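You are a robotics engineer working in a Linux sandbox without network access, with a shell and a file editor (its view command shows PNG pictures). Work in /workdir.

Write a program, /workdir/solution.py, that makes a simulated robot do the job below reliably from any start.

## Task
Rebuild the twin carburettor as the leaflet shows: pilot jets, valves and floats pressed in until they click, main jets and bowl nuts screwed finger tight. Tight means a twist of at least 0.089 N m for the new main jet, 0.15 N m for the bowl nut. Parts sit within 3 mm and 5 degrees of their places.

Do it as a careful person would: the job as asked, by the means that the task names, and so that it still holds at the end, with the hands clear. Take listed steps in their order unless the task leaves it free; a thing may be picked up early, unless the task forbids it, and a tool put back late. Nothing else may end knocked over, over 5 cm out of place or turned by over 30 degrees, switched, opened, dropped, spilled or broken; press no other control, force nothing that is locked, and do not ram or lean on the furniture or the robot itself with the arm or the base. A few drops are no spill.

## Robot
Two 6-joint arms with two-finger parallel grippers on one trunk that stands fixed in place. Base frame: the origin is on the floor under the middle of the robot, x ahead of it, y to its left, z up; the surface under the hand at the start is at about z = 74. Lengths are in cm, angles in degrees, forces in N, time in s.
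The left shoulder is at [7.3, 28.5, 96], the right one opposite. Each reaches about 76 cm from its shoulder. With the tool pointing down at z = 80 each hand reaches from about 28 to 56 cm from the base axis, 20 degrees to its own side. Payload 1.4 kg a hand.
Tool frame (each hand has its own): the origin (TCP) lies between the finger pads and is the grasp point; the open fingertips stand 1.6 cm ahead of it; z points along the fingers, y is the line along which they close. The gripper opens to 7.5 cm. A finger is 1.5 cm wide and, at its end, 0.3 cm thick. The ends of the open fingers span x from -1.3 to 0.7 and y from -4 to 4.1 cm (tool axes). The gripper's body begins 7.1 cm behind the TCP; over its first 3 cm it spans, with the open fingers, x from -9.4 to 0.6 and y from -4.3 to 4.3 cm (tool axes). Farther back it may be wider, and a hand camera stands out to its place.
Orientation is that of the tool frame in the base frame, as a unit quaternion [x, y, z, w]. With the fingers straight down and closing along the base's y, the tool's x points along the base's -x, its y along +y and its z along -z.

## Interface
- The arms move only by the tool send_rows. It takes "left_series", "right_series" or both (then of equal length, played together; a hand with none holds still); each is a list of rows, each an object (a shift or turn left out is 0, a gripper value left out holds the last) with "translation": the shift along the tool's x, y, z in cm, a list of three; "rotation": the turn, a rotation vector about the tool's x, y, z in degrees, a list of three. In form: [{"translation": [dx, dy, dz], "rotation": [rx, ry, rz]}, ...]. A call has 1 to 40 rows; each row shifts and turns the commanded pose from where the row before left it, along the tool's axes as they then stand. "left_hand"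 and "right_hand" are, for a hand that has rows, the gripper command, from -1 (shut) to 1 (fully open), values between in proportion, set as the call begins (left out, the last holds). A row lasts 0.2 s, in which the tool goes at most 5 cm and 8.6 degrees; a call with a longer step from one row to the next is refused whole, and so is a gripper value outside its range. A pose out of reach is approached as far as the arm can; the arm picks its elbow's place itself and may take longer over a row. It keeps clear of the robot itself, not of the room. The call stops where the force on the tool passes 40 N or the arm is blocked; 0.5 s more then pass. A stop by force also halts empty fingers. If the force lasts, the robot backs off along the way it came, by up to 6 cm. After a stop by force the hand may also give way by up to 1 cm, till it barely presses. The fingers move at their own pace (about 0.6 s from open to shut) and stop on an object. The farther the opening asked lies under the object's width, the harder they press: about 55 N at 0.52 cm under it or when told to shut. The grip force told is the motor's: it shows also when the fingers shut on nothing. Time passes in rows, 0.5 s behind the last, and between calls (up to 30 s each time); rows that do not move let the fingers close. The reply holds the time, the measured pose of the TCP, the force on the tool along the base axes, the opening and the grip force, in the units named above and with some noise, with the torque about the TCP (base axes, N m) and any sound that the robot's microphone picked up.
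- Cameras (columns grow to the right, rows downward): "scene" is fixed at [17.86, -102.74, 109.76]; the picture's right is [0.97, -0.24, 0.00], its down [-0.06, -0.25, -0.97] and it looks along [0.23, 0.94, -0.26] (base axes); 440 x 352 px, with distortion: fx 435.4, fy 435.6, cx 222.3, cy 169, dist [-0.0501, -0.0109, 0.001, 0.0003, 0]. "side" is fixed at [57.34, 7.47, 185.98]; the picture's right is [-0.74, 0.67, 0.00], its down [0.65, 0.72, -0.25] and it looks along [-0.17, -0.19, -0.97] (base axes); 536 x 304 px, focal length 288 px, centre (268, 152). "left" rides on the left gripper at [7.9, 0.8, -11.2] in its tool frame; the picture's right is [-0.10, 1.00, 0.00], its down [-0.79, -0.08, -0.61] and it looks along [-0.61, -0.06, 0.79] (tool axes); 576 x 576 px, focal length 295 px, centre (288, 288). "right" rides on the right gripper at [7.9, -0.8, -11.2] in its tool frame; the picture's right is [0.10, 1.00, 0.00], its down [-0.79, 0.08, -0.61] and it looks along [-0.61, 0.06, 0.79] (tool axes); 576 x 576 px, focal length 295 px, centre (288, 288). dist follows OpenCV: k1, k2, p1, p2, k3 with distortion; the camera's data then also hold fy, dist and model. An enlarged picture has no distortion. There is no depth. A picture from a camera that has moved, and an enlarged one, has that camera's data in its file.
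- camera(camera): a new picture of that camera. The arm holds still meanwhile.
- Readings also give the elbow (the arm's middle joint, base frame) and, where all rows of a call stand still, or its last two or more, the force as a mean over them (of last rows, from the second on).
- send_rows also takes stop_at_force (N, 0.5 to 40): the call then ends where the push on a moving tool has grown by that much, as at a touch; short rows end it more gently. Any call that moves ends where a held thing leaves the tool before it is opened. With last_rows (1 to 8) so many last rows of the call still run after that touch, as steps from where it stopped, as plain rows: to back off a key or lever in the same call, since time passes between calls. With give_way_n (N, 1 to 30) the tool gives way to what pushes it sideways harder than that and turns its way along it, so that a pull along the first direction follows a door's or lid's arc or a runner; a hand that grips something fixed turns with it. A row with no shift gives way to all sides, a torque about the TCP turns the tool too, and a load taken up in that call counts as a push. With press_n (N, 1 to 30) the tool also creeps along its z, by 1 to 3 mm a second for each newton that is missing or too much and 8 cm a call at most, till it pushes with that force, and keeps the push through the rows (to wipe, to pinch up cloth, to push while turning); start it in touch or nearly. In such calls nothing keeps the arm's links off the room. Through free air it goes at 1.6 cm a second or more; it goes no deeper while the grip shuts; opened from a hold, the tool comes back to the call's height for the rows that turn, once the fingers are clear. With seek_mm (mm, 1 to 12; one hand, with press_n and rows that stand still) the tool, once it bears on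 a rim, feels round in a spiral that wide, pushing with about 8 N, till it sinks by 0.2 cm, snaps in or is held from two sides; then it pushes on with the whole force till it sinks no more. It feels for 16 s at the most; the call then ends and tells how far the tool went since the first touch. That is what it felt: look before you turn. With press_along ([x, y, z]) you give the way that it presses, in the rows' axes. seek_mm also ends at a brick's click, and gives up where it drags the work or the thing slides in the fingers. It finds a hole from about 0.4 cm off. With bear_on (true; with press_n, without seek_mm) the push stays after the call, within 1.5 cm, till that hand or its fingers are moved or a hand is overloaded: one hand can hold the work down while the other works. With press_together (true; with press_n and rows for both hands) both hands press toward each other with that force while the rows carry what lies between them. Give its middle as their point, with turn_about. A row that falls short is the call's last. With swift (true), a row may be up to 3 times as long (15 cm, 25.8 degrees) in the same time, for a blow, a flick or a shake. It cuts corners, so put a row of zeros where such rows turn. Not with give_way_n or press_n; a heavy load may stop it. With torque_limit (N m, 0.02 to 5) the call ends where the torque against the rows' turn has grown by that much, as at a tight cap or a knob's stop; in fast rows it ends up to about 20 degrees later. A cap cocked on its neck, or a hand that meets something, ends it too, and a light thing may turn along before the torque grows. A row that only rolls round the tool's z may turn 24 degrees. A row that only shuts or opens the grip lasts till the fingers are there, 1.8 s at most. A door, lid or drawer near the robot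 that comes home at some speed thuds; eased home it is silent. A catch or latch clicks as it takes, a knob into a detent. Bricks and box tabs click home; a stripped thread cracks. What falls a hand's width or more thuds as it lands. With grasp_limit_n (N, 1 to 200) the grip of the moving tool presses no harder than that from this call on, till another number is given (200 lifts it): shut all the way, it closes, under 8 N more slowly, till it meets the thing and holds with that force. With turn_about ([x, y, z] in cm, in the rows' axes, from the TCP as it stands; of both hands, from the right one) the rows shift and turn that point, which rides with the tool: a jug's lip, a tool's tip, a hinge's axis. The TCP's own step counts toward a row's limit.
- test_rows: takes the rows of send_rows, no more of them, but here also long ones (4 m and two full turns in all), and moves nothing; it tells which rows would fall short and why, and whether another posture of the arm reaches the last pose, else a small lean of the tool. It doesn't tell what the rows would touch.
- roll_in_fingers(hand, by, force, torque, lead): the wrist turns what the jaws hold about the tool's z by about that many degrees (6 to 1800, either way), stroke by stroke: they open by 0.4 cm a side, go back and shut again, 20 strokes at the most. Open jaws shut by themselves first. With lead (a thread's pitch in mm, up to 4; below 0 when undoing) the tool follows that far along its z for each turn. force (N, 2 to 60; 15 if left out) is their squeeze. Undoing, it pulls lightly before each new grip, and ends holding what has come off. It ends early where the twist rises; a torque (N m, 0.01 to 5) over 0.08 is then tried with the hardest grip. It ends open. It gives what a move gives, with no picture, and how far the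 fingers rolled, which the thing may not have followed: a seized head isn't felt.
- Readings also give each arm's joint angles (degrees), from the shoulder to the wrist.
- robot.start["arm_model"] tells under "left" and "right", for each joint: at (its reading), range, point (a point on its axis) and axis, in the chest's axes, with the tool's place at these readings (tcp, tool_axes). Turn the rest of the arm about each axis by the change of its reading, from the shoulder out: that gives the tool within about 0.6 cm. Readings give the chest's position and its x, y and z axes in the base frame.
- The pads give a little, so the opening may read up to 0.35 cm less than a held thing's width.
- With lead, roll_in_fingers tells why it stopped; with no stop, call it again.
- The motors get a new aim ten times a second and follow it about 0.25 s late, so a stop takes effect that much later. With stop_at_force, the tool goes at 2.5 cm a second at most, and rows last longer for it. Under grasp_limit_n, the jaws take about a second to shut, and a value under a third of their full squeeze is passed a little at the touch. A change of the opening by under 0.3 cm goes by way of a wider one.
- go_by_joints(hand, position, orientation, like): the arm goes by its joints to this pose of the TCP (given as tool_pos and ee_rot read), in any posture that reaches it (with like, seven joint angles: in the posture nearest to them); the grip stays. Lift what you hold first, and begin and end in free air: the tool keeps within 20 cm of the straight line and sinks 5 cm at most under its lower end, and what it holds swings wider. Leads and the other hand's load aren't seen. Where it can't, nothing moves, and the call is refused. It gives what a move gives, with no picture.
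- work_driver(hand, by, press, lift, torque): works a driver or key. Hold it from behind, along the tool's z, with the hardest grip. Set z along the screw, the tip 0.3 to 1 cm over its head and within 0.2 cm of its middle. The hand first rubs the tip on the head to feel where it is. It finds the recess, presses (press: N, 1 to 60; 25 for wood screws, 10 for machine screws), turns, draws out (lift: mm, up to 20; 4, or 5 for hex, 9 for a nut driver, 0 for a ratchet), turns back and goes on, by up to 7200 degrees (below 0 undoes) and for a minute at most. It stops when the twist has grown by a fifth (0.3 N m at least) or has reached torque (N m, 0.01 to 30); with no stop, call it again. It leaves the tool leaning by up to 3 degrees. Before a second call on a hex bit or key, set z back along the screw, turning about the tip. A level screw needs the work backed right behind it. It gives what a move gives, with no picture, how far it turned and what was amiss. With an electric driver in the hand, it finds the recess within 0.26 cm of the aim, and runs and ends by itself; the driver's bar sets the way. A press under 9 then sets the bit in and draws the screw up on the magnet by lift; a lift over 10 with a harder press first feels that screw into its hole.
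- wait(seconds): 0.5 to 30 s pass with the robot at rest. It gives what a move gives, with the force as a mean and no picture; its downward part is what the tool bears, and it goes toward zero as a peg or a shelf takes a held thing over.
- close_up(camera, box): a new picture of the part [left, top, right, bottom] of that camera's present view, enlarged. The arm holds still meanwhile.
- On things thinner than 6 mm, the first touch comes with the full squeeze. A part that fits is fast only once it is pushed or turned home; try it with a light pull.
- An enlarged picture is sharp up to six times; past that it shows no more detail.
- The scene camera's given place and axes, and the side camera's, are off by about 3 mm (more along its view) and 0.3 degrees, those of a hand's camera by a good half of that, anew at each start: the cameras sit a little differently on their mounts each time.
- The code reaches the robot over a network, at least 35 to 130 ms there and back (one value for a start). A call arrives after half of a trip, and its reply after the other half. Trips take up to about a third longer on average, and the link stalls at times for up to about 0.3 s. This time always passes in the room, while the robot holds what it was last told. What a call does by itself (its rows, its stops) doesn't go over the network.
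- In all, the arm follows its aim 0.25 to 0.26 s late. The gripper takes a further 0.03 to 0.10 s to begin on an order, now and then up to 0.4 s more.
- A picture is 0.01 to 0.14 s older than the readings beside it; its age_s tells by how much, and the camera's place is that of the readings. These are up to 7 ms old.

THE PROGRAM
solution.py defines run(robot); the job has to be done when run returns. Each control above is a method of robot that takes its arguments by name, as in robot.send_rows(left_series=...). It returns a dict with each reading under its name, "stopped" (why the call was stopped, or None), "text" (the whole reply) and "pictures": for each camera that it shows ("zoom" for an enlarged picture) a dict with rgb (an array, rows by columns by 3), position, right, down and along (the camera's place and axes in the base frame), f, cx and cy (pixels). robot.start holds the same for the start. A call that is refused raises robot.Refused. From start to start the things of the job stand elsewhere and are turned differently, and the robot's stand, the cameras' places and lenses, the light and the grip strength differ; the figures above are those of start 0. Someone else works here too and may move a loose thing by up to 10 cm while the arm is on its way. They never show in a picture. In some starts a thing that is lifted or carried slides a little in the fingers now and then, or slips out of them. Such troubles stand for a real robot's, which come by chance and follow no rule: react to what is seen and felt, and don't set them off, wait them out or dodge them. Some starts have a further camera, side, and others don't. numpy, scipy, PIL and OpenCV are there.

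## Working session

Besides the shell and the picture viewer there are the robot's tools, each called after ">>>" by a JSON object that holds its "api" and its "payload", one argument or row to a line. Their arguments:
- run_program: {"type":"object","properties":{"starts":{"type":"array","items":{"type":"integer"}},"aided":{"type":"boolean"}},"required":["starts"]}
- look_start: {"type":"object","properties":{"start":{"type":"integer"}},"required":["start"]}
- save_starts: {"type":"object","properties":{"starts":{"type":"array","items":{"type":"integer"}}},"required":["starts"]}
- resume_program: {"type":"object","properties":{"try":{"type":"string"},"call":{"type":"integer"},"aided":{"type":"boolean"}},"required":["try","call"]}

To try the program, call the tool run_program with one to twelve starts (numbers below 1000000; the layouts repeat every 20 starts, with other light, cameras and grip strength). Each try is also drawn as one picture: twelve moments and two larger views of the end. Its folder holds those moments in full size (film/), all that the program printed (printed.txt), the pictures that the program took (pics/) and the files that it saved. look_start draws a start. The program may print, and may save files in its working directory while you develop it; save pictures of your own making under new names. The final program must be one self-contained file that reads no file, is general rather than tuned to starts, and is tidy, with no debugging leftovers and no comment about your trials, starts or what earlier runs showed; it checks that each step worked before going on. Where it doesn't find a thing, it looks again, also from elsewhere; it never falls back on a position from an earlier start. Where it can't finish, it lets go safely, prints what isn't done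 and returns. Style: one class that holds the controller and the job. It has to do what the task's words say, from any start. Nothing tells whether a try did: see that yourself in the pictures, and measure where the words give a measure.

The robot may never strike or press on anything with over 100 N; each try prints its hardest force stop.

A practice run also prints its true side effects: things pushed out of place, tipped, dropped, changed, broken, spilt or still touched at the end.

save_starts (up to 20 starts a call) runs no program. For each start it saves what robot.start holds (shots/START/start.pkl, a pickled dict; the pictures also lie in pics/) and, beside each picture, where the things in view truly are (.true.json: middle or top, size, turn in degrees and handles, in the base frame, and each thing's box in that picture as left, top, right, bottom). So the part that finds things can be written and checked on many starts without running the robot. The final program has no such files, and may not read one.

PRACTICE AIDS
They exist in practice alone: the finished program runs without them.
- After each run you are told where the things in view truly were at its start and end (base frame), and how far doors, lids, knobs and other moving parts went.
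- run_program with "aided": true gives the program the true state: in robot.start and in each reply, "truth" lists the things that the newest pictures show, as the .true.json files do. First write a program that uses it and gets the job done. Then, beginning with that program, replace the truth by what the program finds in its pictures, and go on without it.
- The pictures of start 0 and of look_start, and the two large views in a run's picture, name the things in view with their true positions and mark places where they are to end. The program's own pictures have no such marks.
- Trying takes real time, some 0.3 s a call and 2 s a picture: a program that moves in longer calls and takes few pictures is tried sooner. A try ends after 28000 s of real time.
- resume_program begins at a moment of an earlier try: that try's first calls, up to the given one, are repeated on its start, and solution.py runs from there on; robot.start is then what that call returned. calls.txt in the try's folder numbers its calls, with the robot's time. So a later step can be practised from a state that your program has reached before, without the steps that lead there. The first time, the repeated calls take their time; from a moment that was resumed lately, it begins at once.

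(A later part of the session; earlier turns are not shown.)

```bash
cd /workdir && cat src/d_things.py src/a_geometry.py
```

```text
from c_vision import *


# ---------------------------------------------------------------- the things of the job

RIM = 10.8
RACK = 3.4
CHAMBERS = (shift(-5.5, 0, RIM), shift(5.5, 0, RIM))
SIDES = (-1, 1)


def frame_pieces(low, high, at=np.eye(4)):
    """The rounded frame that a chamber's wall and a gasket have in common."""
    pieces = [loft([rounded(3.3, 4.2, 0.91, low), rounded(3.3, 4.2, 0.91, high), rounded(2.6, 3.5, 0.53, high),
                    rounded(2.6, 3.5, 0.53, low)], at, solid=False)]
    for half in (at, at @ turn("z", 180)):
        pieces += [block((2.6, 3.3), (-3.5, 3.5), (low, high), half, seen=False),
                   block((-3.1, 3.1), (3.5, 4.2), (low, high), half, 0.3, seen=False)]
    return pieces


def ear_pieces(height):
    return [lathe([(0.65, 0), (0.65, height), (0.31, height), (0.31, 0)], shift(0, 4.65 * side)) for side in SIDES]


def chamber_pieces(at):
    pieces = frame_pieces(-0.8, 0, at) + [
        lathe([(0.635, -0.8), (0.635, 1.55), (0.585, 1.6), (0.505, 1.6), (0.395, 1.5)], at),
        lathe([(0.525, -0.8), (0.525, 0.6), (0.375, 0.6), (0.255, 0.5)], at @ shift(0, -1.8)),
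        lathe([(0.685, -0.8), (0.685, 0), (0.525, 0), (0.415, -0.1)], at @ shift(0, 1.7)),
        block((-3.2, 3.2), (-4.1, 4.1), (-1.2, -0.8), at, 0.9, seen=False)]
    for side in SIDES:
        dowel, fork = at @ shift(0, 4.65 * side), at @ shift(0.95 * side, 3)
        pieces += [lathe([(0.65, -0.78), (0.65, -0.05), (0.6, 0), (0.25, 0), (0.25, 0.945), (0.1, 1.1)], dowel),
                   block((-0.2, 0.2), (-0.375, 0.375), (-0.8, 0.98), fork),
                   block((-0.2, 0.2), (-0.375, -0.335), (0.98, 1.5), fork),
                   block((-0.2, 0.2), (0.335, 0.375), (0.98, 1.5), fork)]
    return pieces


def body_pieces():
    pieces = [block((-11.2, 11.2), (-7, 5.4), (0, 1.2)), block((-9, 9), (-4.5, 3), (4.5, 8), seen=False)]
    for side in SIDES:
        pieces += [lathe([(4.5, 1.2), (4.5, 2.5), (3, 4.2), (3.2, 9.6)], shift(5.5 * side), seen=False),
                   lathe([(2.5, -5.3), (3, 5.4)], shift(5.5 * side, 0, 6.5) @ turn("x", -90), seen=False)]
    return pieces


def float_pieces():
    rings = [rounded(0.66 - inset, 2.38 - inset, 0.51 - inset, z)
             for inset, z in ((0.175, 0), (0, 0.175), (0, 2.195), (0.175, 2.37))]
    return [loft(rings, shift(1.695 * side, -0.26)) for side in SIDES] + [
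        block((-1.19, 1.19), (1.22, 2.07), (1.85, 2.07)), block((-0.6, 0.6), (2.07, 3.21), (1.87, 2.07)),
        lathe([(0.12, -1.18), (0.12, 1.18)], shift(0, 3, 1.98) @ turn("y", 90))]


def bowl_pieces():
    return ear_pieces(0.4) + [
        loft([rounded(3.3, 4.2, 0.91, 0), rounded(3.3, 4.2, 0.91, 0.4), rounded(2.8, 3.7, 0.65, 0.4),
              *(rounded(2.8 - inset, 3.7 - inset, 0.65 - inset, z)
                for inset, z in ((0, 2.8), (0.04, 2.93), (0.13, 3.04), (0.28, 3.1)))]),
        lathe([(1.31, 3.1), (1.31, 3.5), (1.02, 3.5), (0.93, 3.41)]),
        block((-0.08, 0.08), (1.3, 3.05), (3.1, 3.3)), block((-0.08, 0.08), (-3.05, -1.3), (3.1, 3.3))]


def tray_pieces():
    return [block((-10, 10), (-12, 12), (0, 0.8)), block((-9, 9), (-11.2, -8.4), (0.8, 3.4)),
            lathe([(0.55, 0.8), (0.55, 2.1), (0.45, 2.2)], shift(5, -3.8)),
            *(block((0.8, 9.2), (y - 0.4, y + 0.4), (0.8, 1.8)) for y in (3.1, 8.5)),
            *(lathe([(radius, 3.39), (radius, 3.4)], shift(x, -9.8))
              for x, radius in ((-6.6, 0.41), (2.2, 0.27), (6.6, 0.42)))]


def finger_pieces(opening, levels, stroke=0):
    """levels: each a z of the tool with the finger's back and front edge and its inner and outer face there."""
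    return [loft([rounded((front - back) / 2, (outer - inner) / 2 + stroke / 4, 0, z)
                  + [(front + back) / 2, side * (opening + inner + outer - stroke / 2) / 2, 0]
                  for z, back, front, inner, outer in levels]) for side in SIDES]


def hand_shape(opening, stroke=0):
    """The space that the gripper and its camera take up while the fingers close by stroke from this opening."""
    reach = max(4.7, opening / 2 + 2.7)
    fingers = finger_pieces(opening, ((-6.2, -9.4, 0.7, 0.3, 2.4), (-5.1, -9.4, 0.7, 0.25, 2.4),
                                      (-3.5, -5.5, 0.7, 0.18, 1.5), (-2, -3.85, 0.7, 0.1, 1.0),
                                      (-0.42, -2.22, 0.7, 0.02, 0.62), (1.1, -0.8, 0.7, 0, 0.36),
                                      (1.6, -0.38, 0.63, 0, 0.27)), stroke)
    shape = make_shape(fingers + [
        block((-9.7, 0.9), (-reach, reach), (-8.5, -6.0)), lathe([(3.3, -20), (3.3, -8.3)], shift(-4.4)),
        block((-1.5, 8.5), (-1.2, 1.2), (-13.2, -11.8)), block((8.3, 10.7), (-2.3, 2.3), (-14, -11.4))], 0.15)
    tip = shape.points[:, 2] > -0.4
    shape.cloud = np.vstack([shape.corners[shape.corners[:, 2] > -7], shape.corners[shape.corners[:, 0] > 8],
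                             shape.points[tip], thinned(shape.points[~tip], 2.2)])
    return shape


def fingertips(opening):
    shape = make_shape(finger_pieces(opening, ((-2, -3.85, 0.7, 0.2, 0.94), (-0.42, -2.22, 0.7, 0.02, 0.51),
                                               (1.4, -0.45, 0.7, -0.01, 0.19), (1.6, -0.1, 0.55, 0.03, 0.19))), 0.04)
    tip = shape.points[:, 2] > -0.3
    shape.points, shape.tangents, shape.faces = shape.points[tip], shape.tangents[tip], shape.faces[tip]
    return contour_of(shape)


def girths(*places):
    """Holds across the axis of a turned part, from their heights and widths."""
    return [((0, 0, z), 0, width) for z, width in places]


def make_kind(name, pieces, spacing, ring=(), **traits):
    """A kind of thing, with its origin at its foot. The traits of a part are:

    ring: the heights between which it wears a black sealing ring.
    seat: its place in a chamber. period: the turn after which it looks the same (0 if round).
    holds: where the pads may take it, each with the turn of the hand and the width there.
    makeshifts: further holds that only serve to move it about. ledge: how low the fingertips may reach at its head.
    squeeze: the grip (N). release: how far the fingers may open in the chamber.
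    graze: how far the hand's outline, which is drawn generously, may overlap the chamber's at the seat.
    pins: the points that have to meet the chamber's holes, dowels or forks. entry: how far over its seat they first do.
    sink: how far it has to go on from there to count as entered. outlook: how wide a picture shows its seat's setting.
    push: the most that may be needed to click it in (N). twist: the torque that screws it tight, with a margin (N m).
    thread: how far over its seat the thread begins.
    lying: the height of its foot and its lean when it is on its side. hole: its place in a board's rack.
    """
    shape = make_shape(pieces, spacing)
    low, high = shape.corners.min(0), shape.corners.max(0)
    cloud = np.vstack([thinned(shape.corners, 2 * spacing), thinned(shape.points[shape.sharp], 4 * spacing)])
    usual = {"seat": None, "period": 0, "makeshifts": [], "squeeze": 30, "release": 0.8, "graze": 0.15,
             "pins": [(0, 0, 0)], "sink": 0.4, "outlook": 8, "push": 0, "twist": 0, "thread": 0, "lying": None, "hole": None,
             "floors": (), "ledge": math.inf}
    return Record(name=name, pieces=pieces, shape=shape, contour=contour_of(shape, ring), cloud=cloud,
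                  middle=(low + high) / 2, height=high[2], size=length(high - low), **{**usual, **traits})


TUBE = make_kind("emulsion tube", [lathe([
    (0.26, 0), (0.375, 0.12), (0.375, 2.3), (0.55, 2.3), (0.55, 2.44), (0.52, 2.47), (0.55, 2.5), (0.55, 3.155),
    (0.52, 3.2), (0.375, 3.2), (0.275, 3.1)])], 0.04,
    seat=shift(0, 0, -0.7), holds=[((0, 0, 2.75), 0, 1.1)], makeshifts=girths((0.4, 0.75), (1.4, 0.75), (3.2, 1.1)),
    release=0.3, entry=2.3, lying=(0.37, 85.6), hole=(-6.6, -9.8, RACK))
PILOT = make_kind("pilot jet", [lathe([
    (0.14, 0), (0.24, 0.1), (0.24, 1.2), (0.382, 1.2), (0.422, 1.24), (0.422, 2.155), (0.382, 2.2), (0.075, 2.2),
    (0.075, 2.19)]), lathe([(0.26, 0.89), (0.26, 1.05)])], 0.04,
    ring=(0.89, 1.05), seat=shift(0, -1.8, -0.6), holds=[((0, 0, 1.78), 0, 0.84)], makeshifts=girths((0.4, 0.5), (2.15, 0.84)),
    release=0.3, entry=1.2, push=16, lying=(0.42, 90), hole=(2.2, -9.8, RACK))
VALVE = make_kind("float valve", [lathe([
    (0.28, 0), (0.4, 0.12), (0.4, 0.78), (0.46, 0.78), (0.5, 0.82), (0.5, 1.54), (0.46, 1.58), (0.16, 1.58),
    (0.16, 1.68), (0.1, 1.74)]), lathe([(0.415, 0.36), (0.415, 0.56)])], 0.04,
    ring=(0.36, 0.56), seat=shift(0, 1.7, -0.78), holds=[((x, 0, 1.52), 0, 1.0) for x in (0, -0.13, 0.13)],
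    makeshifts=girths((0.12, 0.82), (1.15, 1.0), (1.65, 1.0)),
    release=0.14, graze=0.01, entry=0.78, sink=-0.1, push=22, lying=(0.5, 90), hole=(6.6, -9.8, RACK))
MAIN = make_kind("main jet", [
    lathe([(0.17, 0), (0.25, 0.08), (0.25, 0.6)]), lathe([(0.08, 1.49), (0.08, 1.5)]),
    loft([hexagon(0.78, 0.6), hexagon(0.9, 0.66), hexagon(0.9, 1.44), hexagon(0.78, 1.5)])], 0.04,
    seat=shift(0, 0, 1.9), period=60, holds=[((0, 0, 1.12), 0, 0.9)], makeshifts=girths((0.1, 0.5), (1.5, 0.9)),
    ledge=0.68, entry=0.6, sink=0.2, twist=0.18, thread=0.24, lying=(0.45, 90), hole=(-2.2, -9.8, RACK))
FLOAT = make_kind(
    "float", float_pieces(), 0.1, seat=shift(0, 0, -0.75), period=360,
    holds=[((0, 1.0, 1.4), 90 * side, 4.7) for side in SIDES], pins=[(0.95 * side, 3, 1.98) for side in SIDES],
    entry=0.75, sink=0.2, outlook=14, push=13)
GASKET = make_kind(
    "gasket", frame_pieces(0, 0.2) + ear_pieces(0.2), 0.1, seat=shift(), period=180, holds=[((0, 0, 0.15), 90, 6.6)],
    makeshifts=[((x, y, 0.15), yaw + half, 0.7) for half in (0, 180)
                for x, y, yaw in ((2.95, 0, 90), (2.95, -2.3, 90), (2.95, 2.3, 90), (-1.6, 3.85, 0), (1.6, 3.85, 0))],
    squeeze=6, pins=[(0, 4.65 * side, 0) for side in SIDES], entry=1.65, sink=0.9, outlook=16)
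BOWL = make_kind(
    "bowl", bowl_pieces(), 0.12, seat=shift(0, 0, 0.2), period=180, holds=[((0, 0, 1.8), 90, 5.6)],
    pins=[(0, 4.65 * side, 0) for side in SIDES], entry=1.45, sink=1.0, outlook=40)
NUT = make_kind("bowl nut", [
    lathe([(0.85, 0), (0.9, 0.05), (0.9, 2.77), (1.25, 2.77), (1.25, 2.89), (1.21, 2.93)]),
    lathe([(0.74, 0), (0.74, 0.01)]), loft([hexagon(1.7, 2.93), hexagon(1.7, 3.86), hexagon(1.58, 3.93)])], 0.06,
    seat=shift(0, 0, 0.93), period=60, holds=[((0, 0, 3.45), 0, 1.7)], makeshifts=girths((0.6, 1.8), (1.6, 1.8)),
    ledge=3.08, entry=2.77, outlook=16, twist=0.3, thread=0.46, lying=(0.89, 82.7))
LEAFLET_ORDER = (TUBE, PILOT, VALVE, MAIN, FLOAT, GASKET, BOWL, NUT)

CHAMBER_PIECES = [piece for at in CHAMBERS for piece in chamber_pieces(at)]
CARB = make_kind("carburettor", CHAMBER_PIECES + body_pieces(), 0.1, period=360, floors=(1.2,))
TRAY = make_kind("parts board", tray_pieces(), 0.3, period=360, floors=(0.8, 1.8, RACK),
                 holds=[((x, -9.8, 2.6), yaw, 2.8) for x in (-4.4, 0, 2.2, 4.4) for yaw in (0, 180)])
LEAFLET = make_kind("leaflet", [block((0, 0.2), (-21, 21), (0, 30), shift(0, 0, 0.2) @ turn("y", 30))], 0.3, period=360)
STAND = make_kind("robot's stand", [block((-12, 16), (-43, 43), (83, 89))], 0.5)
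WRIST = make_kind("wrist", [lathe([(4, 0), (4, 11)]), block((-11, 0), (-4, 4), (-3.6, 7))], 0.5)


def lies(kind, pose):
    return kind.lying is not None and abs(pose[2, 2]) < 0.7


def on_its_side(kind):
    return shift(-kind.height / 2, 0, kind.lying[0]) @ turn("y", kind.lying[1])


def upturned(kind):
    return shift(0, 0, kind.height) @ turn("y", 180)


def squared(kind, pose):
    """The pose of a part that lies, rolled so that its x points down: the fingers will roll it as they need."""
    return pose @ turn("z", heading(-pose[2, :2])) if lies(kind, pose) else pose


def twisted_like(kind, pose, other):
    """The pose, turned about its axis as near to the other as will do just as well for that kind."""
    twist = heading((inverse(pose) @ aimed(other, pose[:3, 2]))[:3, 0])
    return pose @ turn("z", twist - wrap(twist, kind.period) if kind.period >= 180 else twist)


def looks(kind, pose):
    """The edges to look for: on a turned part that lies, the shine runs lengthwise and drowns the creases."""
    return kind.contour if lies(kind, pose) else kind.shape


@functools.lru_cache(maxsize=2)
def assembly(seated):
    """The chambers with their large parts, given as pairs of a name and a chamber."""
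    return make_shape(CHAMBER_PIECES + [
        loft(piece.rings, CHAMBERS[chamber] @ kind.seat @ piece.at, piece.seen, piece.solid)
        for kind in LEAFLET_ORDER for chamber in (0, 1) if (kind.name, chamber) in seated for piece in kind.pieces], 0.08)
"""Rebuilds the twin carburettor in the leaflet's order.

Lengths are in cm. Poses are 4 x 4 matrices. Angles are in degrees, except joint vectors (radians).
"""
import collections
import functools
import itertools
import math
from types import SimpleNamespace as Record

import cv2
import numpy as np
from scipy.fft import fft2, ifft2
from scipy.spatial.transform import Rotation

HANDS = ("left", "right")
BENCH = 74.0
UP = np.array([0.0, 0.0, 1.0])


# ---------------------------------------------------------------- poses

def shift(x=0.0, y=0.0, z=0.0):
    pose = np.eye(4)
    pose[:3, 3] = x, y, z
    return pose


def turn(axis, degrees):
    i, j = {"x": (1, 2), "y": (2, 0), "z": (0, 1)}[axis]
    c, s = math.cos(math.radians(degrees)), math.sin(math.radians(degrees))
    pose = np.eye(4)
    pose[i, i], pose[i, j], pose[j, i], pose[j, j] = c, -s, s, c
    return pose


def inverse(pose):
    back = np.eye(4)
    back[:3, :3] = pose[:3, :3].T
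    back[:3, 3] = -pose[:3, 3] @ pose[:3, :3]
    return back


def apply(pose, points):
    return np.asarray(points, float) @ pose[:3, :3].T + pose[:3, 3]


def length(vectors):
    return np.sqrt(np.sum(np.square(vectors), axis=-1))


def unit(vectors):
    return vectors / (length(vectors)[..., None] + 1e-12)


def wrap(degrees, period=360.0):
    return (degrees + period / 2) % period - period / 2


def heading(vector):
    return math.degrees(math.atan2(vector[1], vector[0]))


def angle(a, b):
    return math.degrees(math.acos(min(1.0, max(-1.0, float(unit(a) @ unit(b))))))


def nudged(pose, step):
    """The pose shifted by step[:3] and turned by the rotation vector step[3:], in its own axes."""
    change = shift(*step[:3])
    change[:3, :3] = cv2.Rodrigues(np.radians(np.asarray(step[3:], float)))[0]
    return pose @ change


def offset(origin, pose):
    """The step with which nudged() leads from origin to pose."""
    change = inverse(origin) @ pose
    return np.r_[change[:3, 3], Rotation.from_matrix(change[:3, :3]).as_rotvec(degrees=True)]


def alike(one, other, distance, degrees):
    step = offset(one, other)
    return length(step[:3]) < distance and length(step[3:]) < degrees


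def blend(start, end, count):
    step = offset(start, end)
    return [nudged(start, step * (i + 1) / count) for i in range(count)]


def raised(pose, height):
    return shift(0, 0, height) @ pose


def spun(pose, about, degrees):
    """The pose turned about the vertical through the origin of about."""
    return shift(*about[:3, 3]) @ turn("z", degrees) @ shift(*-about[:3, 3]) @ pose


def aimed(pose, axis):
    """The pose turned the shortest way so that its z lies along axis."""
    local = unit(axis @ pose[:3, :3])
    return nudged(pose, np.r_[0, 0, 0, unit(np.cross(UP, local)) * angle(UP, local)])


# ---------------------------------------------------------------- arms

ARM_BASE = {"left": np.array([6.0, 30.0, 96.0]), "right": np.array([6.0, -30.0, 96.0])}
LINKS = [((0, 0, 0), "z"), ((2, 0, 0), "y"), ((0, 0, 26.4), "y"), ((24.5, 0, 6), "y"), ((7.4, 0, 0), "z"),
         ((0, 0, 0), "x")]
FLANGE = shift(16.635, 0, -4.4) @ turn("y", 90)
JOINT_RANGE = np.radians([[-148, 148], [-88, 118], [-72, 85], [-88, 88], [-88, 88], [-118, 118]])
JOINT_PLAY = np.array([-0.105, 0.02, 0, 0.15, 0.15, 0])
JOINT_STIFFNESS = np.array([80, 80, 80, 10, 10, 10])
JOINT_SAG = np.array([0, 0.04, 0.11, 0, 0.3, 0])
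JOINT_DRAG = np.array([0.12, 0.06, 0.25, 0.16, 0.17, 0.16])


def joint_frames(hand, joints):
    pose, frames = shift(*ARM_BASE[hand]), []
    for (link, axis), value in zip(LINKS, np.degrees(joints)):
        step = turn(axis, value)
        step[:3, 3] = link
        pose = pose @ step
        frames.append(pose)
    return frames


def forward(hand, joints):
    return joint_frames(hand, joints)[-1] @ FLANGE


def backward(hand, tool):
    """Joint angles for a tool pose; beyond reach the elbow's angle lies outside its range."""
    wrist = tool @ inverse(FLANGE)
    x, y, z = wrist[:3, 3] - ARM_BASE[hand]
    swing = math.atan2(y, x)
    axes = turn("z", -math.degrees(swing)) @ wrist
    slope = math.atan2(-axes[2, 0], axes[0, 0])
    out, up = math.hypot(x, y) - 2 - 7.4 * math.cos(slope), z + 7.4 * math.sin(slope)
    upper, lower = 26.4, math.hypot(24.5, 6)
    bend = math.acos(min(1.0, max(-1.0, (out ** 2 + up ** 2 - upper ** 2 - lower ** 2) / (2 * upper * lower))))
    shoulder = math.atan2(out, up) - math.atan2(lower * math.sin(bend), upper + lower * math.cos(bend))
    elbow = bend - math.atan2(24.5, 6)
    return np.array([swing, shoulder, elbow, slope - shoulder - elbow, math.asin(min(1.0, max(-1.0, axes[1, 0]))),
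                     math.atan2(-axes[1, 2], axes[1, 1])])


def joint_margin(joints):
    return math.degrees(min((joints - JOINT_RANGE[:, 0]).min(), (JOINT_RANGE[:, 1] - joints).min()))


def load_torques(hand, joints, point, force):
    """The joint torques (N m) with which the hand exerts this force (N) at the point."""
    return np.array([frame[:3, "xyz".index(axis)] @ np.cross(point - frame[:3, 3], force) / 100
                     for frame, (_, axis) in zip(joint_frames(hand, joints), LINKS)])


def weight_torques(joints):
    """Torques (N m) of the arm's own weight about the shoulder, the elbow and the first two wrist joints."""
    shoulder, forearm, slope = np.cumsum(joints[1:4])
    wrist = (1.05 + 0.69 * math.cos(joints[4])) * math.cos(slope)
    elbow = wrist + 4.95 * math.cos(forearm) + 1.21 * math.sin(forearm)
    return np.array([0, elbow + 8.5 * math.sin(shoulder), elbow, wrist,
                     -0.69 * math.sin(joints[4]) * math.sin(slope), 0])


def joint_errors(trim, joints, swing):
    """True minus read joint angles: each joint's offset and sag, and its play taken up by weight or the last swing."""
    torques = weight_torques(joints)
    return np.radians(trim[:6] + JOINT_SAG * torques + JOINT_PLAY * np.r_[swing, np.tanh(torques[1:] / 0.15)])


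def dragged(lag, joints, move):
    """How far friction keeps the joints behind their command, once they have been urged on by move."""
    most = np.radians(JOINT_DRAG + abs(weight_torques(joints)) * [0, 0.03, 0, 0, 0, 0])
    return np.clip(lag + move, -most, most)


def stand_error(hand, trim):
    return nudged(shift(*ARM_BASE[hand]), trim[6:12]) @ shift(*-ARM_BASE[hand])


def true_tool(hand, trim, joints, swing):
    return stand_error(hand, trim) @ forward(hand, joints + joint_errors(trim, joints, swing))


def read_joints(hand, trim, tool, swing=0.0):
    """The joint readings at which the tool truly has this pose."""
    joints = backward(hand, inverse(stand_error(hand, trim)) @ tool)
    return joints - joint_errors(trim, joints - np.radians(trim[:6]), swing)


def pointing(yaw, pitch):
    """Fingers down with the camera behind them, then raised forward by pitch and turned by yaw."""
    return turn("z", yaw) @ turn("y", 180 - pitch)


# ---------------------------------------------------------------- pictures

def camera_pose(picture):
    pose = shift(*picture["position"])
    axes = np.column_stack([picture["right"], picture["down"], picture["along"]])
    pose[:3, :3] = Rotation.from_matrix(axes).as_matrix()
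    return pose


def project(view, points):
    local = (np.asarray(points, float) - view.pose[:3, 3]) @ view.pose[:3, :3]
    return view.centre + view.f * local[..., :2] / np.maximum(local[..., 2:], 0.5)


def from_above(view, image, height, corner, size, cell):
    """The image redrawn on a level grid at that height; columns run along x and rows along y."""
    lens = np.array([[view.f, 0, view.centre[0]], [0, view.f, view.centre[1]], [0, 0, 1]])
    grid = np.array([[cell, 0, corner[0]], [0, cell, corner[1]], [0, 0, height], [0, 0, 1]])
    return cv2.warpPerspective(image, lens @ inverse(view.pose)[:3] @ grid, size,
                               flags=cv2.INTER_LINEAR | cv2.WARP_INVERSE_MAP)
```

```bash
cd /workdir && cat src/f_finding.py
```

```text
from e_calibration import *


# ---------------------------------------------------------------- finding things

MAP_CORNER, MAP_SIZE, MAP_CELL = np.array([15.0, -72.0]), (200, 480), 0.3
MAP_GRID = MAP_CORNER + MAP_CELL * np.dstack(np.meshgrid(*map(range, MAP_SIZE)))
WITHIN_REACH = np.minimum(*(length(MAP_GRID - base[:2]) for base in ARM_BASE.values())) < 65


def middle_of(thing):
    return apply(thing.pose, thing.kind.middle)


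def surroundings(things, point, radius, berth=0.0):
    """The solids and surface points of the things within radius of the point, as one shape in the base frame.

    Loose parts, which are easily knocked over, are grown by berth.
    """
    def placed(thing):
        kind, grown = thing.kind, berth * (thing.kind.seat is not None and thing.chamber is None)
        return ((kind.shape.planes - [0, 0, 0, grown]) @ inverse(thing.pose), apply(thing.pose, kind.shape.middles),
                kind.shape.radii + grown, apply(thing.pose, kind.cloud + grown * unit(kind.cloud - kind.middle)))

    planes, middles, radii, cloud = map(np.concatenate, zip(*map(placed, things)))
    near = length(middles - point) < radius + radii
    return Record(planes=planes[near].astype(np.float32), middles=middles[near], radii=radii[near],
                  cloud=cloud[length(cloud - point) < radius])


def screens_near(things, point):
    return [(surroundings(things, point, 14), np.eye(4), -0.03)]


def prepare(view):
    """Adds a view's layers: the pixels still open to explain, the map cells in range and where fine detail is thick."""
    view.open = np.pad(np.uint8(~covered(view, *view.screens[0][:2], 0.25))[4:-4, 4:-4], 4)
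    rays = np.dstack([MAP_GRID, np.full(MAP_SIZE[::-1], BENCH + 5)]) - view.pose[:3, 3]
    view.near = np.uint8((rays @ view.pose[:3, 2] > 5) & (length(rays) < 58))
    fine = length(smoothed(view, 0) - cv2.GaussianBlur(smoothed(view, 0), (0, 0), 2)) ** 3
    view.detail, view.coarse = np.uint8(255 * fine / (fine + 0.05 ** 3)), smoothed(view, 1)
    view.cache.clear()


def explain(views, thing):
    """Takes a thing that has been found out of the views' open pixels; of a board, only its edges."""
    for view in views:
        if thing.kind is not TRAY:
            view.open[covered(view, thing.kind.shape, thing.pose, 0.1)] = 0
        seen = outline(thing.kind.shape, thing.pose, view, most=2000)
        for pixel, along in zip(seen.pixels, seen.normals[:, ::-1] * [3, -3]):
            cv2.line(view.open, np.int32(pixel - along + 0.5), np.int32(pixel + along + 0.5), 0, 7)


def on_map(view, image, height):
    scale = len(image) / len(view.rgb)
    lens = Record(pose=view.pose, f=view.f * scale, centre=view.centre * scale)
    return from_above(lens, image, BENCH + height, MAP_CORNER, MAP_SIZE, MAP_CELL)


def mean_map(views, height, maps):
    """The mean of the views' maps, each counted where its pixels are open."""
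    total, count = 0, 0.5
    for view, one in zip(views, maps):
        seen = np.float32(on_map(view, view.open, height) * view.near)
        total, count = total + seen * one, count + seen
    return total / count


def peaks(scores, apart, count):
    """Rows and columns of a map's highest peaks that lie at least apart (cm) from a higher one."""
    side = 2 * round(apart / MAP_CELL) + 1
    cells = np.argwhere((scores >= cv2.dilate(scores, np.ones((side, side)))) & (scores > 0))
    return [tuple(cell) for cell in cells[np.argsort(-scores[tuple(cells.T)])[:count]]]


def level_search(kind, views, floors, area, count):
    """The poses, standing on one of the floors, at which the thing's level edges best suit the views."""
    shape = kind.shape
    level = shape.sharp & (abs(shape.tangents[:, 2]) < 0.05) & (shape.faces[..., 2].max(1) > 0.4)
    level &= (shape.points[:, 2] < 13) & ~hidden(shape, np.eye(4), 200 * UP, shape.points)
    points, tangents, heights = shape.points[level], shape.tangents[level], np.round(shape.points[level, 2] / 0.4)
    common = [height for height in np.unique(heights) if np.mean(heights == height) > 0.1]
    yaws = np.arange(0, kind.period, math.degrees(1.5 * MAP_CELL / length(points[:, :2]).max()))
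    best, poses = np.zeros(MAP_SIZE[::-1], np.float32), np.zeros((*MAP_SIZE[::-1], 2))
    for floor in floors:
        spectra = [fft2(mean_map(views, z, (edge_directions(on_map(view, view.coarse, z)) for view in views)))
                   for z in (floor + points[heights == height, 2].mean() for height in common)]
        for yaw in yaws:
            columns, rows = np.round(apply(turn("z", yaw), points)[:, :2] / MAP_CELL).astype(int).T
            wanted, product = -(apply(turn("z", yaw), tangents)[:, :2] @ [1, 1j]) ** 2, 0
            for height, spectrum in zip(common, spectra):
                pattern, own = np.zeros_like(spectrum), heights == height
                pattern[rows[own], columns[own]] = wanted[own]
                product += spectrum * fft2(pattern).conj()
            scores = ifft2(product).real
            poses[scores > best] = floor, yaw
            best = np.maximum(best, scores)
    return [shift(*MAP_GRID[cell], BENCH + poses[cell][0]) @ turn("z", poses[cell][1])
            for cell in peaks(best * area, 1.2, count)]


def cut_out(view, point, radius):
    reach = 1.3 * radius * view.f / max(5.0, apply(inverse(view.pose), point)[2])
    left, top = np.clip(project(view, point) - reach, 0, len(view.rgb) - 32).astype(int)
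    right, bottom = np.maximum(project(view, point) + reach, 32).astype(int)
    return Record(**{**vars(view), "rgb": view.rgb[top:bottom, left:right], "centre": view.centre - [left, top],
                     "cache": {}})


def views_of(views, kind, pose, screens, count):
    """Cut-outs of the views that show most of the thing's outline from near by."""
    def worth(view):
        return outline(kind.shape, pose, view, [*screens, *view.screens], 60).length / length((view.pose - pose)[:3, 3])

    worths = np.array([worth(view) for view in views])
    return [cut_out(views[i], apply(pose, kind.middle), kind.size / 2 + 2.5)
            for i in np.argsort(-worths)[:count] if worths[i] > 0.25 * worths.max()]


def sighting(kind, pose, views, screens, lean, reach):
    """The thing, fitted to the views from this pose; its proof is the share on edges, less where little shows."""
    found = fit(looks(kind, pose), pose, views, [0.6, 0.6, 0.3, lean, lean, 6 if kind.period else 0],
                np.geomspace(reach, 0.08, 5), screens, slack=0.06)
    enough = 0.01 if kind.seat is None else kind.size * (2.5 if lies(kind, pose) else 4)
    return Record(kind=kind, pose=squared(kind, found.pose), chamber=None, done=False,
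                  proof=found.share * len(views) / (len(views) + 0.3) * min(1.0, found.length / enough))


def find_large(kind, views, things):
    """Sightings of a thing that has long level edges."""
    loose, found = kind.seat is not None, []
    area = MAP_GRID[..., 0] > max(thing.pose[0, 3] for thing in things) if kind is LEAFLET else WITHIN_REACH
    for pose in level_search(kind, views, (0, 0.8, 1.8) if loose else (0,), area, 6 if loose else 3):
        screens = screens_near(things, pose[:3, 3])
        shown = views_of(views, kind, pose, screens, 5)
        found += [sighting(kind, pose @ turn("z", yaw), shown, screens, 8 if loose else 0.3, reach)
                  for yaw in range(0, kind.period, 180) for reach in (0.4, 0.9)]
    return found


def small_spots(views, count):
    """Points where all views show sharp detail that nothing found accounts for, with how far they stand out."""
    heights = (0.6, 1.4, 2.2, 3.0, 3.9)
    details = [np.log1p(cv2.GaussianBlur(cv2.pyrDown(np.float32(view.detail * view.open)), (0, 0), 3) / 5)
               for view in views]
    maps = np.array([mean_map(views, z, (on_map(view, detail, z) for view, detail in zip(views, details)))
                     for z in heights])
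    scores = (maps.max(0) - 0.5 * cv2.GaussianBlur(maps.mean(0), (0, 0), 2 / MAP_CELL)) * WITHIN_REACH
    return [(np.r_[MAP_GRID[cell], BENCH + heights[maps[:, cell[0], cell[1]].argmax()]], scores[cell])
            for cell in peaks(scores, 0.9, count)]


def floor_at(things, point):
    """The height of the bench, a board, its rack or the carburettor's base plate under the point."""
    return BENCH + max([0.0] + [height for thing in things for height in thing.kind.floors
                                if clearance(thing.kind.shape, thing.pose, [[*point[:2], BENCH + height - 0.4]]) < 0])


def resting_poses(kind, spot, things, standing):
    """The ways in which a small part may stand at the spot, or else lie or stand on its head there."""
    facets = [turn("z", yaw) for yaw in range(0, kind.period or 1, 20)]
    floors = {floor_at(things, point) for point in spot + circle(0.7, 0, 4)}
    if not standing:
        facets = [upturned(kind) @ facet for facet in facets]
        facets += [turn("z", yaw) @ on_its_side(kind) @ turn("z", 30) for yaw in range(0, 360, 10)]
    elif any(thing.kind is TRAY and length(apply(thing.pose, kind.hole)[:2] - spot[:2]) < 1 for thing in things if kind.hole):
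        floors = {BENCH + RACK - kind.entry}
    poses = [shift(*spot[:2], floor) @ facet for floor in floors for facet in facets]
    return [pose for pose in poses if -1.1 < spot[2] - apply(pose, kind.middle)[2] < 0.9 + abs(pose[2, 2]) * kind.middle[2]]


def vote(kind, pose, views, screens):
    """The pose, moved on the level to where it suits all the views best, after its score."""
    moves = np.mgrid[-1.3:1.35:0.07, -1.3:1.35:0.07, :1].reshape(3, -1).T
    middle, total = apply(pose, kind.middle), np.zeros(len(moves))
    for view in views:
        if seen := agreement(looks(kind, pose), pose, view, 1.9, 0.08, screens):
            steps = (project(view, middle + moves) - project(view, middle)) / seen.scale + seen.steps
            total += cv2.remap(seen.scores.copy(), steps[None].astype(np.float32), None, cv2.INTER_LINEAR)[0]
    return total.max() / len(views), shift(*moves[total.argmax()]) @ pose


def find_small(spot, views, things, standing):
    """Sightings at the spot of the small parts that are still missing."""
    screens, found = screens_near(things, spot), []
    shown = views_of(views, VALVE, shift(*spot - VALVE.middle), screens, 4)
    for kind in (kind for kind in missing(things) if kind.lying and shown):
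        votes = [vote(kind, pose, shown, screens) for pose in resting_poses(kind, spot, things, standing)]
        found += [sighting(kind, pose, shown, screens, 10 if lies(kind, pose) else 0.5, 0.25)
                  for score, pose in sorted(votes, key=lambda item: -item[0])[:1 if standing else 4] if score > 0.15]
    return found


def find_again(part, view, radius, screens):
    """The fit of a resting part to an enlarged view, within radius of where it is thought to be."""
    kind, middle = part.kind, shift(*middle_of(part))
    if lies(kind, part.pose):
        flat = middle @ turn("z", heading(part.pose[:3, 2])) @ turn("y", kind.lying[1]) @ shift(*-kind.middle)
        poses = [spun(pose, middle, yaw) for pose in (flat, part.pose) for yaw in (0, -4, 4, -8, 8)]
        spread = [0.08, 0.3, 0.3, 3, 2, 15]
    else:
        lean = 0.5 if kind.lying and abs(part.pose[2, 2]) > 0.995 else 5
        poses, spread = [aimed(part.pose, UP * part.pose[2, 2]) if lean < 1 else part.pose], [0.3, 0.3, 0.15, lean, lean, 6]
    poses = [pose @ turn("z", yaw) for pose in poses for yaw in ((0, -15, 15, 30) if kind.period == 60 else (0,))]
    return match(looks(kind, part.pose), poses, view, radius, spread[:5] + [spread[5] if kind.period else 0], screens)


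def in_sight(kind, pose, view, screens):
    """Whether enough of a thing with this pose would show in the view to tell if it is there."""
    return view is not None and outline(kind.shape, pose, view, [*screens, *view.screens], 60).length > 2 * kind.size


def proved(kind, found):
    """Whether a fit has enough of the thing's outline on edges."""
    return found.share * min(1.0, found.length / (2 * kind.size)) > 0.4


def colours(view, points):
    return cv2.remap(view.rgb, project(view, points)[None].astype(np.float32), None, cv2.INTER_LINEAR)[0].astype(float)


def shows_ring(view, pose):
    """Whether the black sealing ring of a valve with this pose is to be seen."""
    def brightness(radius, z):
        points = apply(pose, circle(radius, z))
        return colours(view, points[np.argsort(length(points - view.pose[:3, 3]))[:11]]).mean(1)

    ring = min((brightness(0.415, z) for z in (0.38, 0.46, 0.54)), key=np.sum)
    return np.mean(ring < 0.65 * np.minimum(brightness(0.4, 0.2), brightness(0.5, 1.2))) > 0.6


def is_green(rgb):
    return (rgb[..., 1] > 1.2 * rgb[..., 0] + 3) & (rgb[..., 1] > rgb[..., 2])


def shows_green(view, pose):
    """Whether the colour of a gasket with this pose is to be seen; its edges are those of the bare rim."""
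    return is_green(colours(view, apply(pose, rounded(2.95, 3.85, 0.72, 0.2)))).mean() > 0.25


def green_frame(spot, views):
    """The pose near the spot at which the views show a gasket's frame green and its hole not, after how well they do."""
    ring = np.vstack([np.linspace(a, b, 6, False) for a, b in itertools.pairwise(rounded(2.9, 3.8, 0, 0.1)[[3, 0, 1, 2, 3]])])
    marks, signs = np.vstack([ring, 0.65 * ring]), np.repeat([1, -1], len(ring)) / len(ring) / len(views)
    chance, states = np.random.default_rng(0), np.tile([*spot, 0, 0, 0], (150, 1))
    for spread in (2, *np.geomspace(0.7, 0.06, 14)):
        states = np.repeat(states, 20, axis=0) + chance.normal(0, spread, (20 * len(states), 6)) * [1, 1, 0.7, 15, 15, 25]
        turns = Rotation.from_euler("XYZ", states[:, 3:], degrees=True).as_matrix()
        points, scores = marks @ turns.transpose(0, 2, 1) + states[:, None, :3], 0
        for view in views:
            blur = (0.15 + 0.3 * spread) * view.f / length(spot - view.pose[:3, 3])
            pixels = project(view, points.reshape(-1, 3)).reshape(len(states), -1, 2).astype(np.float32)
            green = cv2.GaussianBlur(np.float32(is_green(view.rgb)), (0, 0), blur)
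            scores += cv2.remap(green, pixels, None, cv2.INTER_LINEAR) @ signs
        states = states[np.argsort(-scores)[:50]]
    pose = shift(*states[0, :3]) @ turn("x", states[0, 3]) @ turn("y", states[0, 4]) @ turn("z", states[0, 5])
    return scores.max(), pose if pose[2, 2] > 0 else pose @ upturned(GASKET)


def find_gaskets(views, things):
    """Sightings of gaskets, however they lean, at the places that the views agree to be green."""
    greens, heights, found = [np.uint8(is_green(view.rgb)) for view in views], np.arange(0.1, 15, 0.6), []
    lit = [Record(**{**vars(view), "open": view.open | green}) for view, green in zip(views, greens)]
    votes = np.array([cv2.GaussianBlur(mean_map(lit, z, (on_map(view, green, z) for view, green in zip(views, greens))) ** 8,
                                       (0, 0), 3 / MAP_CELL) for z in heights])
    for row, column in peaks(votes.sum(0) * WITHIN_REACH, 4, 5):
        pose = shift(*MAP_GRID[row, column], BENCH + 0.5 + heights[votes[:, row, column].argmax()])
        screens, best = screens_near(things, pose[:3, 3]), 0
        for depth in (0, 2.5, -2.5):
            if (best > 0.2 or not depth) and (shown := views_of(views, GASKET, pose, screens, 6)):
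                score, frame = green_frame(pose[:3, 3] + depth * unit((pose - shown[0].pose)[:3, 3]), shown)
                found += [sighting(GASKET, frame, shown, screens, 8, 0.4)] if score > 0.25 else []
                best, pose = (score, frame) if score > best else (best, pose)
    return found


def find_closely(spot, views, things):
    """Sightings at the spot in enlarged views; each view is matched by itself, as their aims differ a little."""
    found = [one for view in views for standing in (True, False) for one in find_small(spot, [view], things, standing)]
    found = [one for one in sorted(found, key=lambda one: -one.proof)[:6] if one.proof > 0.25]
    found += [Record(**{**vars(one), "pose": spun(one.pose, shift(*middle_of(one)), 180)})
              for one in found if lies(one.kind, one.pose)]
    for one in found:
        fits = [find_again(one, view, 0.9, screens_near(things, spot)) for view in views]
        apart = length(apply(fits[0].pose, one.kind.middle) - apply(fits[-1].pose, one.kind.middle))
        one.proof = (sum(f.share * f.length for f in fits) / max(sum(f.length for f in fits), 4 * one.kind.size)
                     - 0.2 * np.clip(apart - 0.4, 0, 0.5))
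        one.pose = squared(one.kind, max(fits, key=lambda f: f.share * f.length).pose)
        if one.kind is VALVE:
            one.proof += 0.1 if any(shows_ring(view, f.pose) for view, f in zip(views, fits)) else -0.06
    return found


def missing(things):
    counts = [(CARB, 1), (TRAY, 2), (LEAFLET, 1), *((kind, 2) for kind in reversed(LEAFLET_ORDER))]
    return [kind for kind, count in counts if sum(thing.kind is kind for thing in things) < count]


def vacant(things, point, margin):
    return clearance(surroundings(things, point, 1), np.eye(4), [point]) > margin


def admit(sightings, views, things, least):
    """Adds to the things the best of the sightings that are proved, still missing and not inside something else."""
    for new in sorted(sightings, key=lambda thing: -thing.proof):
        kind = new.kind
        double = any(thing.kind is kind and length(middle_of(thing) - middle_of(new)) < kind.size / 4
                     for thing in things)
        inside = kind.lying and not vacant(things, apply(new.pose, kind.holds[0][0]), 0.1)
        if new.proof > least and not double and not inside and any(one is kind for one in missing(things)):
            things.append(new)
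            explain(views, new)


def find_things(views, things):
    """Adds what the views show to the things; gives the spots that deserve a closer look, the likeliest first."""
    for thing in things:
        explain(views, thing)
    for kind in missing(things):
        if not kind.lying:
            admit(find_gaskets(views, things) if kind is GASKET else find_large(kind, views, things), views, things, 0.42)
    spots, doubts = small_spots(views, 60), []
    admit([found for spot, _ in spots for found in find_small(spot, views, things, True)], views, things, 0.5)
    for spot, score in spots:
        if vacant(things, spot, 0.3):
            found = find_small(spot, views, things, True) + find_small(spot, views, things, False)
            remote = max(0, min(length(middle_of(thing) - spot) for thing in things if thing.kind is not LEAFLET) - 15)
            doubts += [(score + 2.5 * max(thing.proof for thing in found) - remote / 20, spot)] if found else []
    return [spot for _, spot in sorted(doubts, key=lambda item: -item[0])]
```

```bash
cd /workdir && cat dev/debug.py dev/x_full.py; cat dev/lg dev/sum dev/ov; ls runs | tail -12; df -h . | tail -1
```

```text
import pickle,time,sys,resource
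cv2.setNumThreads(1)
np.set_printoptions(precision=2,suppress=True,linewidth=200)
def log(*a):
    if 'runs' in os.getcwd():
        with open('log.txt','a') as f: print(*a,file=f)
    else: print(*a)
def pack(v): return {**{k:x for k,x in vars(v).items() if k not in('rgb','cache','screens')},'jpg':cv2.imencode('.jpg',v.rgb[...,::-1],[cv2.IMWRITE_JPEG_QUALITY,96,cv2.IMWRITE_JPEG_SAMPLING_FACTOR,cv2.IMWRITE_JPEG_SAMPLING_FACTOR_444])[1]}
class Spy:
    def __init__(s,r,n=0):
        s.r=r;s.start=r.start;s.Refused=r.Refused;s.n=n;s.truth={};s.now=[];s.take(r.start);s.cmd={};s.fr=[];s.tag=None
        if n: s.start={**s.wait(seconds=.5),'pictures':pickle.load(open('/workdir/shots/0/start.pkl','rb'))['pictures']}
    def take(s,o):
        if o.get('truth'): s.now=o['truth']
        for t in o.get('truth') or []: s.truth[t['name'],tuple(np.round(t['centre']))]=t
    def __getattr__(s,name):
        def f(**k):
            o=getattr(s.r,name)(**k);s.n+=1;s.take(o)
            for h in HANDS:
                if h+'_tool_pos' not in o: continue
                rd=lambda o:np.r_[np.c_[Rotation.from_quat(o[h+'_ee_rot']).as_matrix(),o[h+'_tool_pos']],[[0,0,0,1]]]
                c=s.cmd.get(h,rd(s.start))
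                for row in k.get(h+'_series',[]): c=nudged(c,row['translation']+row['rotation'])
                s.cmd[h]=rd(o) if o.get('stopped') and h+'_series' in k else c
                if h+'_series' in k: s.fr.append((s.n,h,np.degrees(backward(h,s.cmd[h])),np.degrees(backward(h,rd(o))),len(k[h+'_series']),o[h+'_contact_force'],getattr(s,'tag',None)))
            extra=[l for l in o['text'].split('\n') if not l.startswith(('left','right','chest','clock','taken','head'))]
            extra=[l for l in extra if not l.startswith(('stopped','stops so'))]
            if os.path.exists('/workdir/STOP') or os.path.exists('STOP'): raise Exception('STOP')
            if (extra and name not in('close_up','camera')) or o.get('stopped'): log('   #',s.n,name,o.get('stopped'),extra)
            return o
        return f
NAMES={'emulsion tube':TUBE,'new pilot jet':PILOT,'float valve':VALVE,'new main jet':MAIN,'carburettor float':FLOAT,'bowl gasket':GASKET,'carburettor bowl':BOWL,'bowl nut':NUT,'twin carburettor':CARB}
def from_truth(truth):
    T=[Record(kind=STAND,pose=np.eye(4),chamber=None)]
    for t in truth:
        k=NAMES.get(t['name'])
        if k:
            T.append(Record(kind=k,pose=shift(*t['centre'][:2],t['foot_top_z'][0])@turn('z',t['yaw'])@shift(0,-k.middle[1]),chamber=None))
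            if k is GASKET and t['centre'][2]<78: T.append(Record(kind=TRAY,pose=T[-1].pose@shift(-5,-5.8,-1.8),chamber=None))
    return T
def overlay(v,items,size=400,crop=1.0):
    P=[outline(s,p,v,v.screens,most=500).pixels for s,p in items];A=np.vstack(P+[np.zeros((0,2))])
    lo,w=np.zeros(2),v.rgb.shape[1]
    if crop and len(A)>3: w=min(w,max(np.ptp(A,axis=0))*1.3*crop);lo=np.clip((A.min(0)+A.max(0))/2-w/2,0,v.rgb.shape[1]-w)
    k=size/w;im=cv2.warpAffine(v.rgb,np.array([[k,0,-k*lo[0]],[0,k,-k*lo[1]]]),(size,size),flags=cv2.INTER_CUBIC)
    for pts,c in zip(P,[(255,0,0),(0,255,0),(0,128,255)]*9):
        for p in (pts-lo)*k: cv2.circle(im,(int(round(p[0]*8)),int(round(p[1]*8))),4,c,-1,cv2.LINE_AA,3)
    return np.ascontiguousarray(im[::-1,::-1])
KINDS={k.name:k for k in LEAFLET_ORDER+(CARB,TRAY,LEAFLET,STAND)}
lean=lambda t:math.degrees(math.atan2(-t[2,0],-t[2,2]))
def plain(things): return [{**vars(t),'kind':t.kind.name} for t in things]
def unplain(L): return [Record(**{**t,'kind':KINDS[t['kind']]}) for t in L]
class Dev(Rebuilder):
    def trace(s,*a): log('%d t%.0f'%(s.robot.n,s.reading['clock']),*[round(float(x),2) if isinstance(x,float) else x for x in a])
    def show(s,tag,*a):
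        os.makedirs('v',exist_ok=True);n='v/%04d_%s'%(s.robot.n,tag)
        if tag=='plan':
            return s.trace('PLAN',middle_of(a[0]).round(1),'up %.2f'%a[0].pose[2,2],*['[%s %.0f/%.2f>%.0f/%.2f c%.0f @%s]'%(k.hand[0],lean(k.take.tool),k.take.room,lean(k.leave.tool),k.leave.room,k.cost,k.end.pose[:3,3].round(1)) for k in a[1]])
        if tag=='survey':
            if s.carb: pickle.dump(([pack(v) for v in a[0]],plain(s.things),list(s.robot.truth.values()),getattr(s,'drops',[])),open(n+'.p','wb'))
            return
        if tag=='inspect':
            pickle.dump(([pack(v) for v in a[0]],a[1],plain(s.things),s.robot.now),open(n+'.p','wb'))
            return s.trace('INSPECT',a[1].round(1),len(a[0]),*['%s %.2f %s %s;'%(t.kind.name,t.proof,middle_of(t).round(1),t.pose[:3,2].round(1)) for t in sorted(a[2],key=lambda t:-t.proof)[:3]])
        v,shape,before,f=a
        if v is None: return s.trace(tag,'NO VIEW')
        c=shift(*shape.points.mean(0));s.trace(tag,(f.pose@c-before@c)[:3,3],offset(before,f.pose)[3:].round(1),'share %.2f len %.1f'%(f.share,f.length))
        cv2.imwrite(n+'.jpg',overlay(v,[(shape,f.pose)])[...,::-1]);pickle.dump((pack(v),before,f.pose,plain(s.things),s.step),open(n+'.p','wb'))
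    def rel(s,arm,seat):
        P=arm.tool@arm.held.grip;h=heading(arm.tool[:3,1])-90;R=s.reading
        return '%s h %.2f tilt %.1f F %s Tz %s op %.2f'%(turn('z',-h)[:2,:3]@(P-seat)[:3,3],s.height_over(arm,seat),angle(P[:3,2],seat[:3,2]),R.get(arm.hand+'_mean force',R[arm.hand+'_contact_force']),R[arm.hand+'_ft_torque'][2],arm.opening)
    def attempt(s,step,*a):
        ok=super().attempt(step,*a);s.fails=getattr(s,'fails',0)+(not ok)
        if s.fails>=MAXFAILS: raise Exception('too many setbacks')
        return ok
    def survey(s,x):
        s.robot.truth={};return super().survey(x)
    def do_step(s,kind,ch,n):
        s.step=(kind.name,ch)
        return super().do_step(kind,ch,n)
    def save(s,name,ch=None):
        if ch is not None:
            s.done.append(s.step);s.trace('DONE',name.name,ch,'cpu %.0f'%time.process_time(),[(t['centre'],t['tilt']) for t in s.robot.now if NAMES.get(t['name']) is name]);name=name.name.replace(' ','')+str(ch)
        pickle.dump(dict(arms={h:vars(a) for h,a in s.arms.items()},things=plain(s.things),done=s.done),open('state_%04d_%s.p'%(s.robot.n,name),'wb'))
    def restore(s,f):
        d=pickle.load(open(f,'rb'));s.things=unplain(d['things']);s.carb=[t for t in s.things if t.kind is CARB][0];s.done=d['done']
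        for t in s.things: t.done=getattr(t,'done',(t.kind.name,t.chamber) in s.done)
        for h,a in d['arms'].items(): s.arms[h]=Record(**{'lag':np.zeros(6),'mishaps':[],**a})
        s.note(s.reading)
def yaw_of(T): return heading(T[:3,1])-90
def START(): return int(os.getcwd().split('start')[-1].split('_')[0])
import traceback
RESUME=None;MAXFAILS=8;DROPS={'gasket':1,'bowl nut':1}
class Clumsy(Dev):
    def travel(s,arm,goal,opening=None):
        p=arm.held
        if p and DROPS.get(p.kind.name) and s.step[1]==START()//2%2 and length((arm.tool-goal)[:3,3])>10:
            DROPS[p.kind.name]-=1;R=route(arm,goal,s.others(p),arm.opening);k=int(len(R)*s.rnd.uniform(.2,.85))
            s.send(arm,R[:k]);s.send(arm,R[k:k+2],p.width+1);s.send(arm,[],0,rest=2)
            s.drops.append((p.kind.name,apply(arm.tool,PAD)));log('DROP',s.drops[-1]);raise RuntimeError('dropped on purpose')
        super().travel(arm,goal,opening)
def run(robot):
    s=Clumsy(Spy(robot,int(RESUME.split('state_')[1][:4]) if RESUME else 0));s.done=[];s.drops=[];s.rnd=np.random.default_rng(START())
    try:
        if RESUME: s.restore(RESUME)
        s.rebuild()
    except Exception: log('CRASH',traceback.format_exc())
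    s.trace('END',len(s.done),'cpu',time.process_time(),'mem',resource.getrusage(0).ru_maxrss//1024)
#!/bin/bash
# dev/lg RUN START FROM TO
awk -v a=$3 -v b=$4 '{n=($1=="#")?$2:$1; if(n+0>=a && n+0<=b) print}' /workdir/runs/$1_start$2/log.txt | sed 's/  */ /g;s/\b0\././g' | cut -c1-${5:-170}
#!/bin/bash
for d in /workdir/runs/$1_start*; do echo "== ${d##*start}"; grep -E "SETBACK|CRASH|END|leant|pop|crack|thud|Error" $d/log.txt | sed 's/; the commanded pose is now the measured one//;s/  */ /g' | cut -c1-${2:-150} | head -${3:-14}; done
#!/bin/bash
# dev/ov RUN START:n,n ... overlays
r=$1; shift; F=""
for a in "$@"; do s=${a%%:*}; for n in $(echo ${a#*:} | tr , ' '); do F="$F $(ls /workdir/runs/${r}_start$s/v/$(printf %04d $n)_*.jpg)"; done; done
rm -f /workdir/pics/m.jpg; python /workdir/dev/mont.py /workdir/pics/m.jpg 4 380 0 $F
033_start18
033_start3
033_start7
033_start9
034_start40
034_start43
034_start44
034_start46
034_start52
034_start54
034_start56
034_start57
/dev/vda        252G  7.9G   74G  10% /
```

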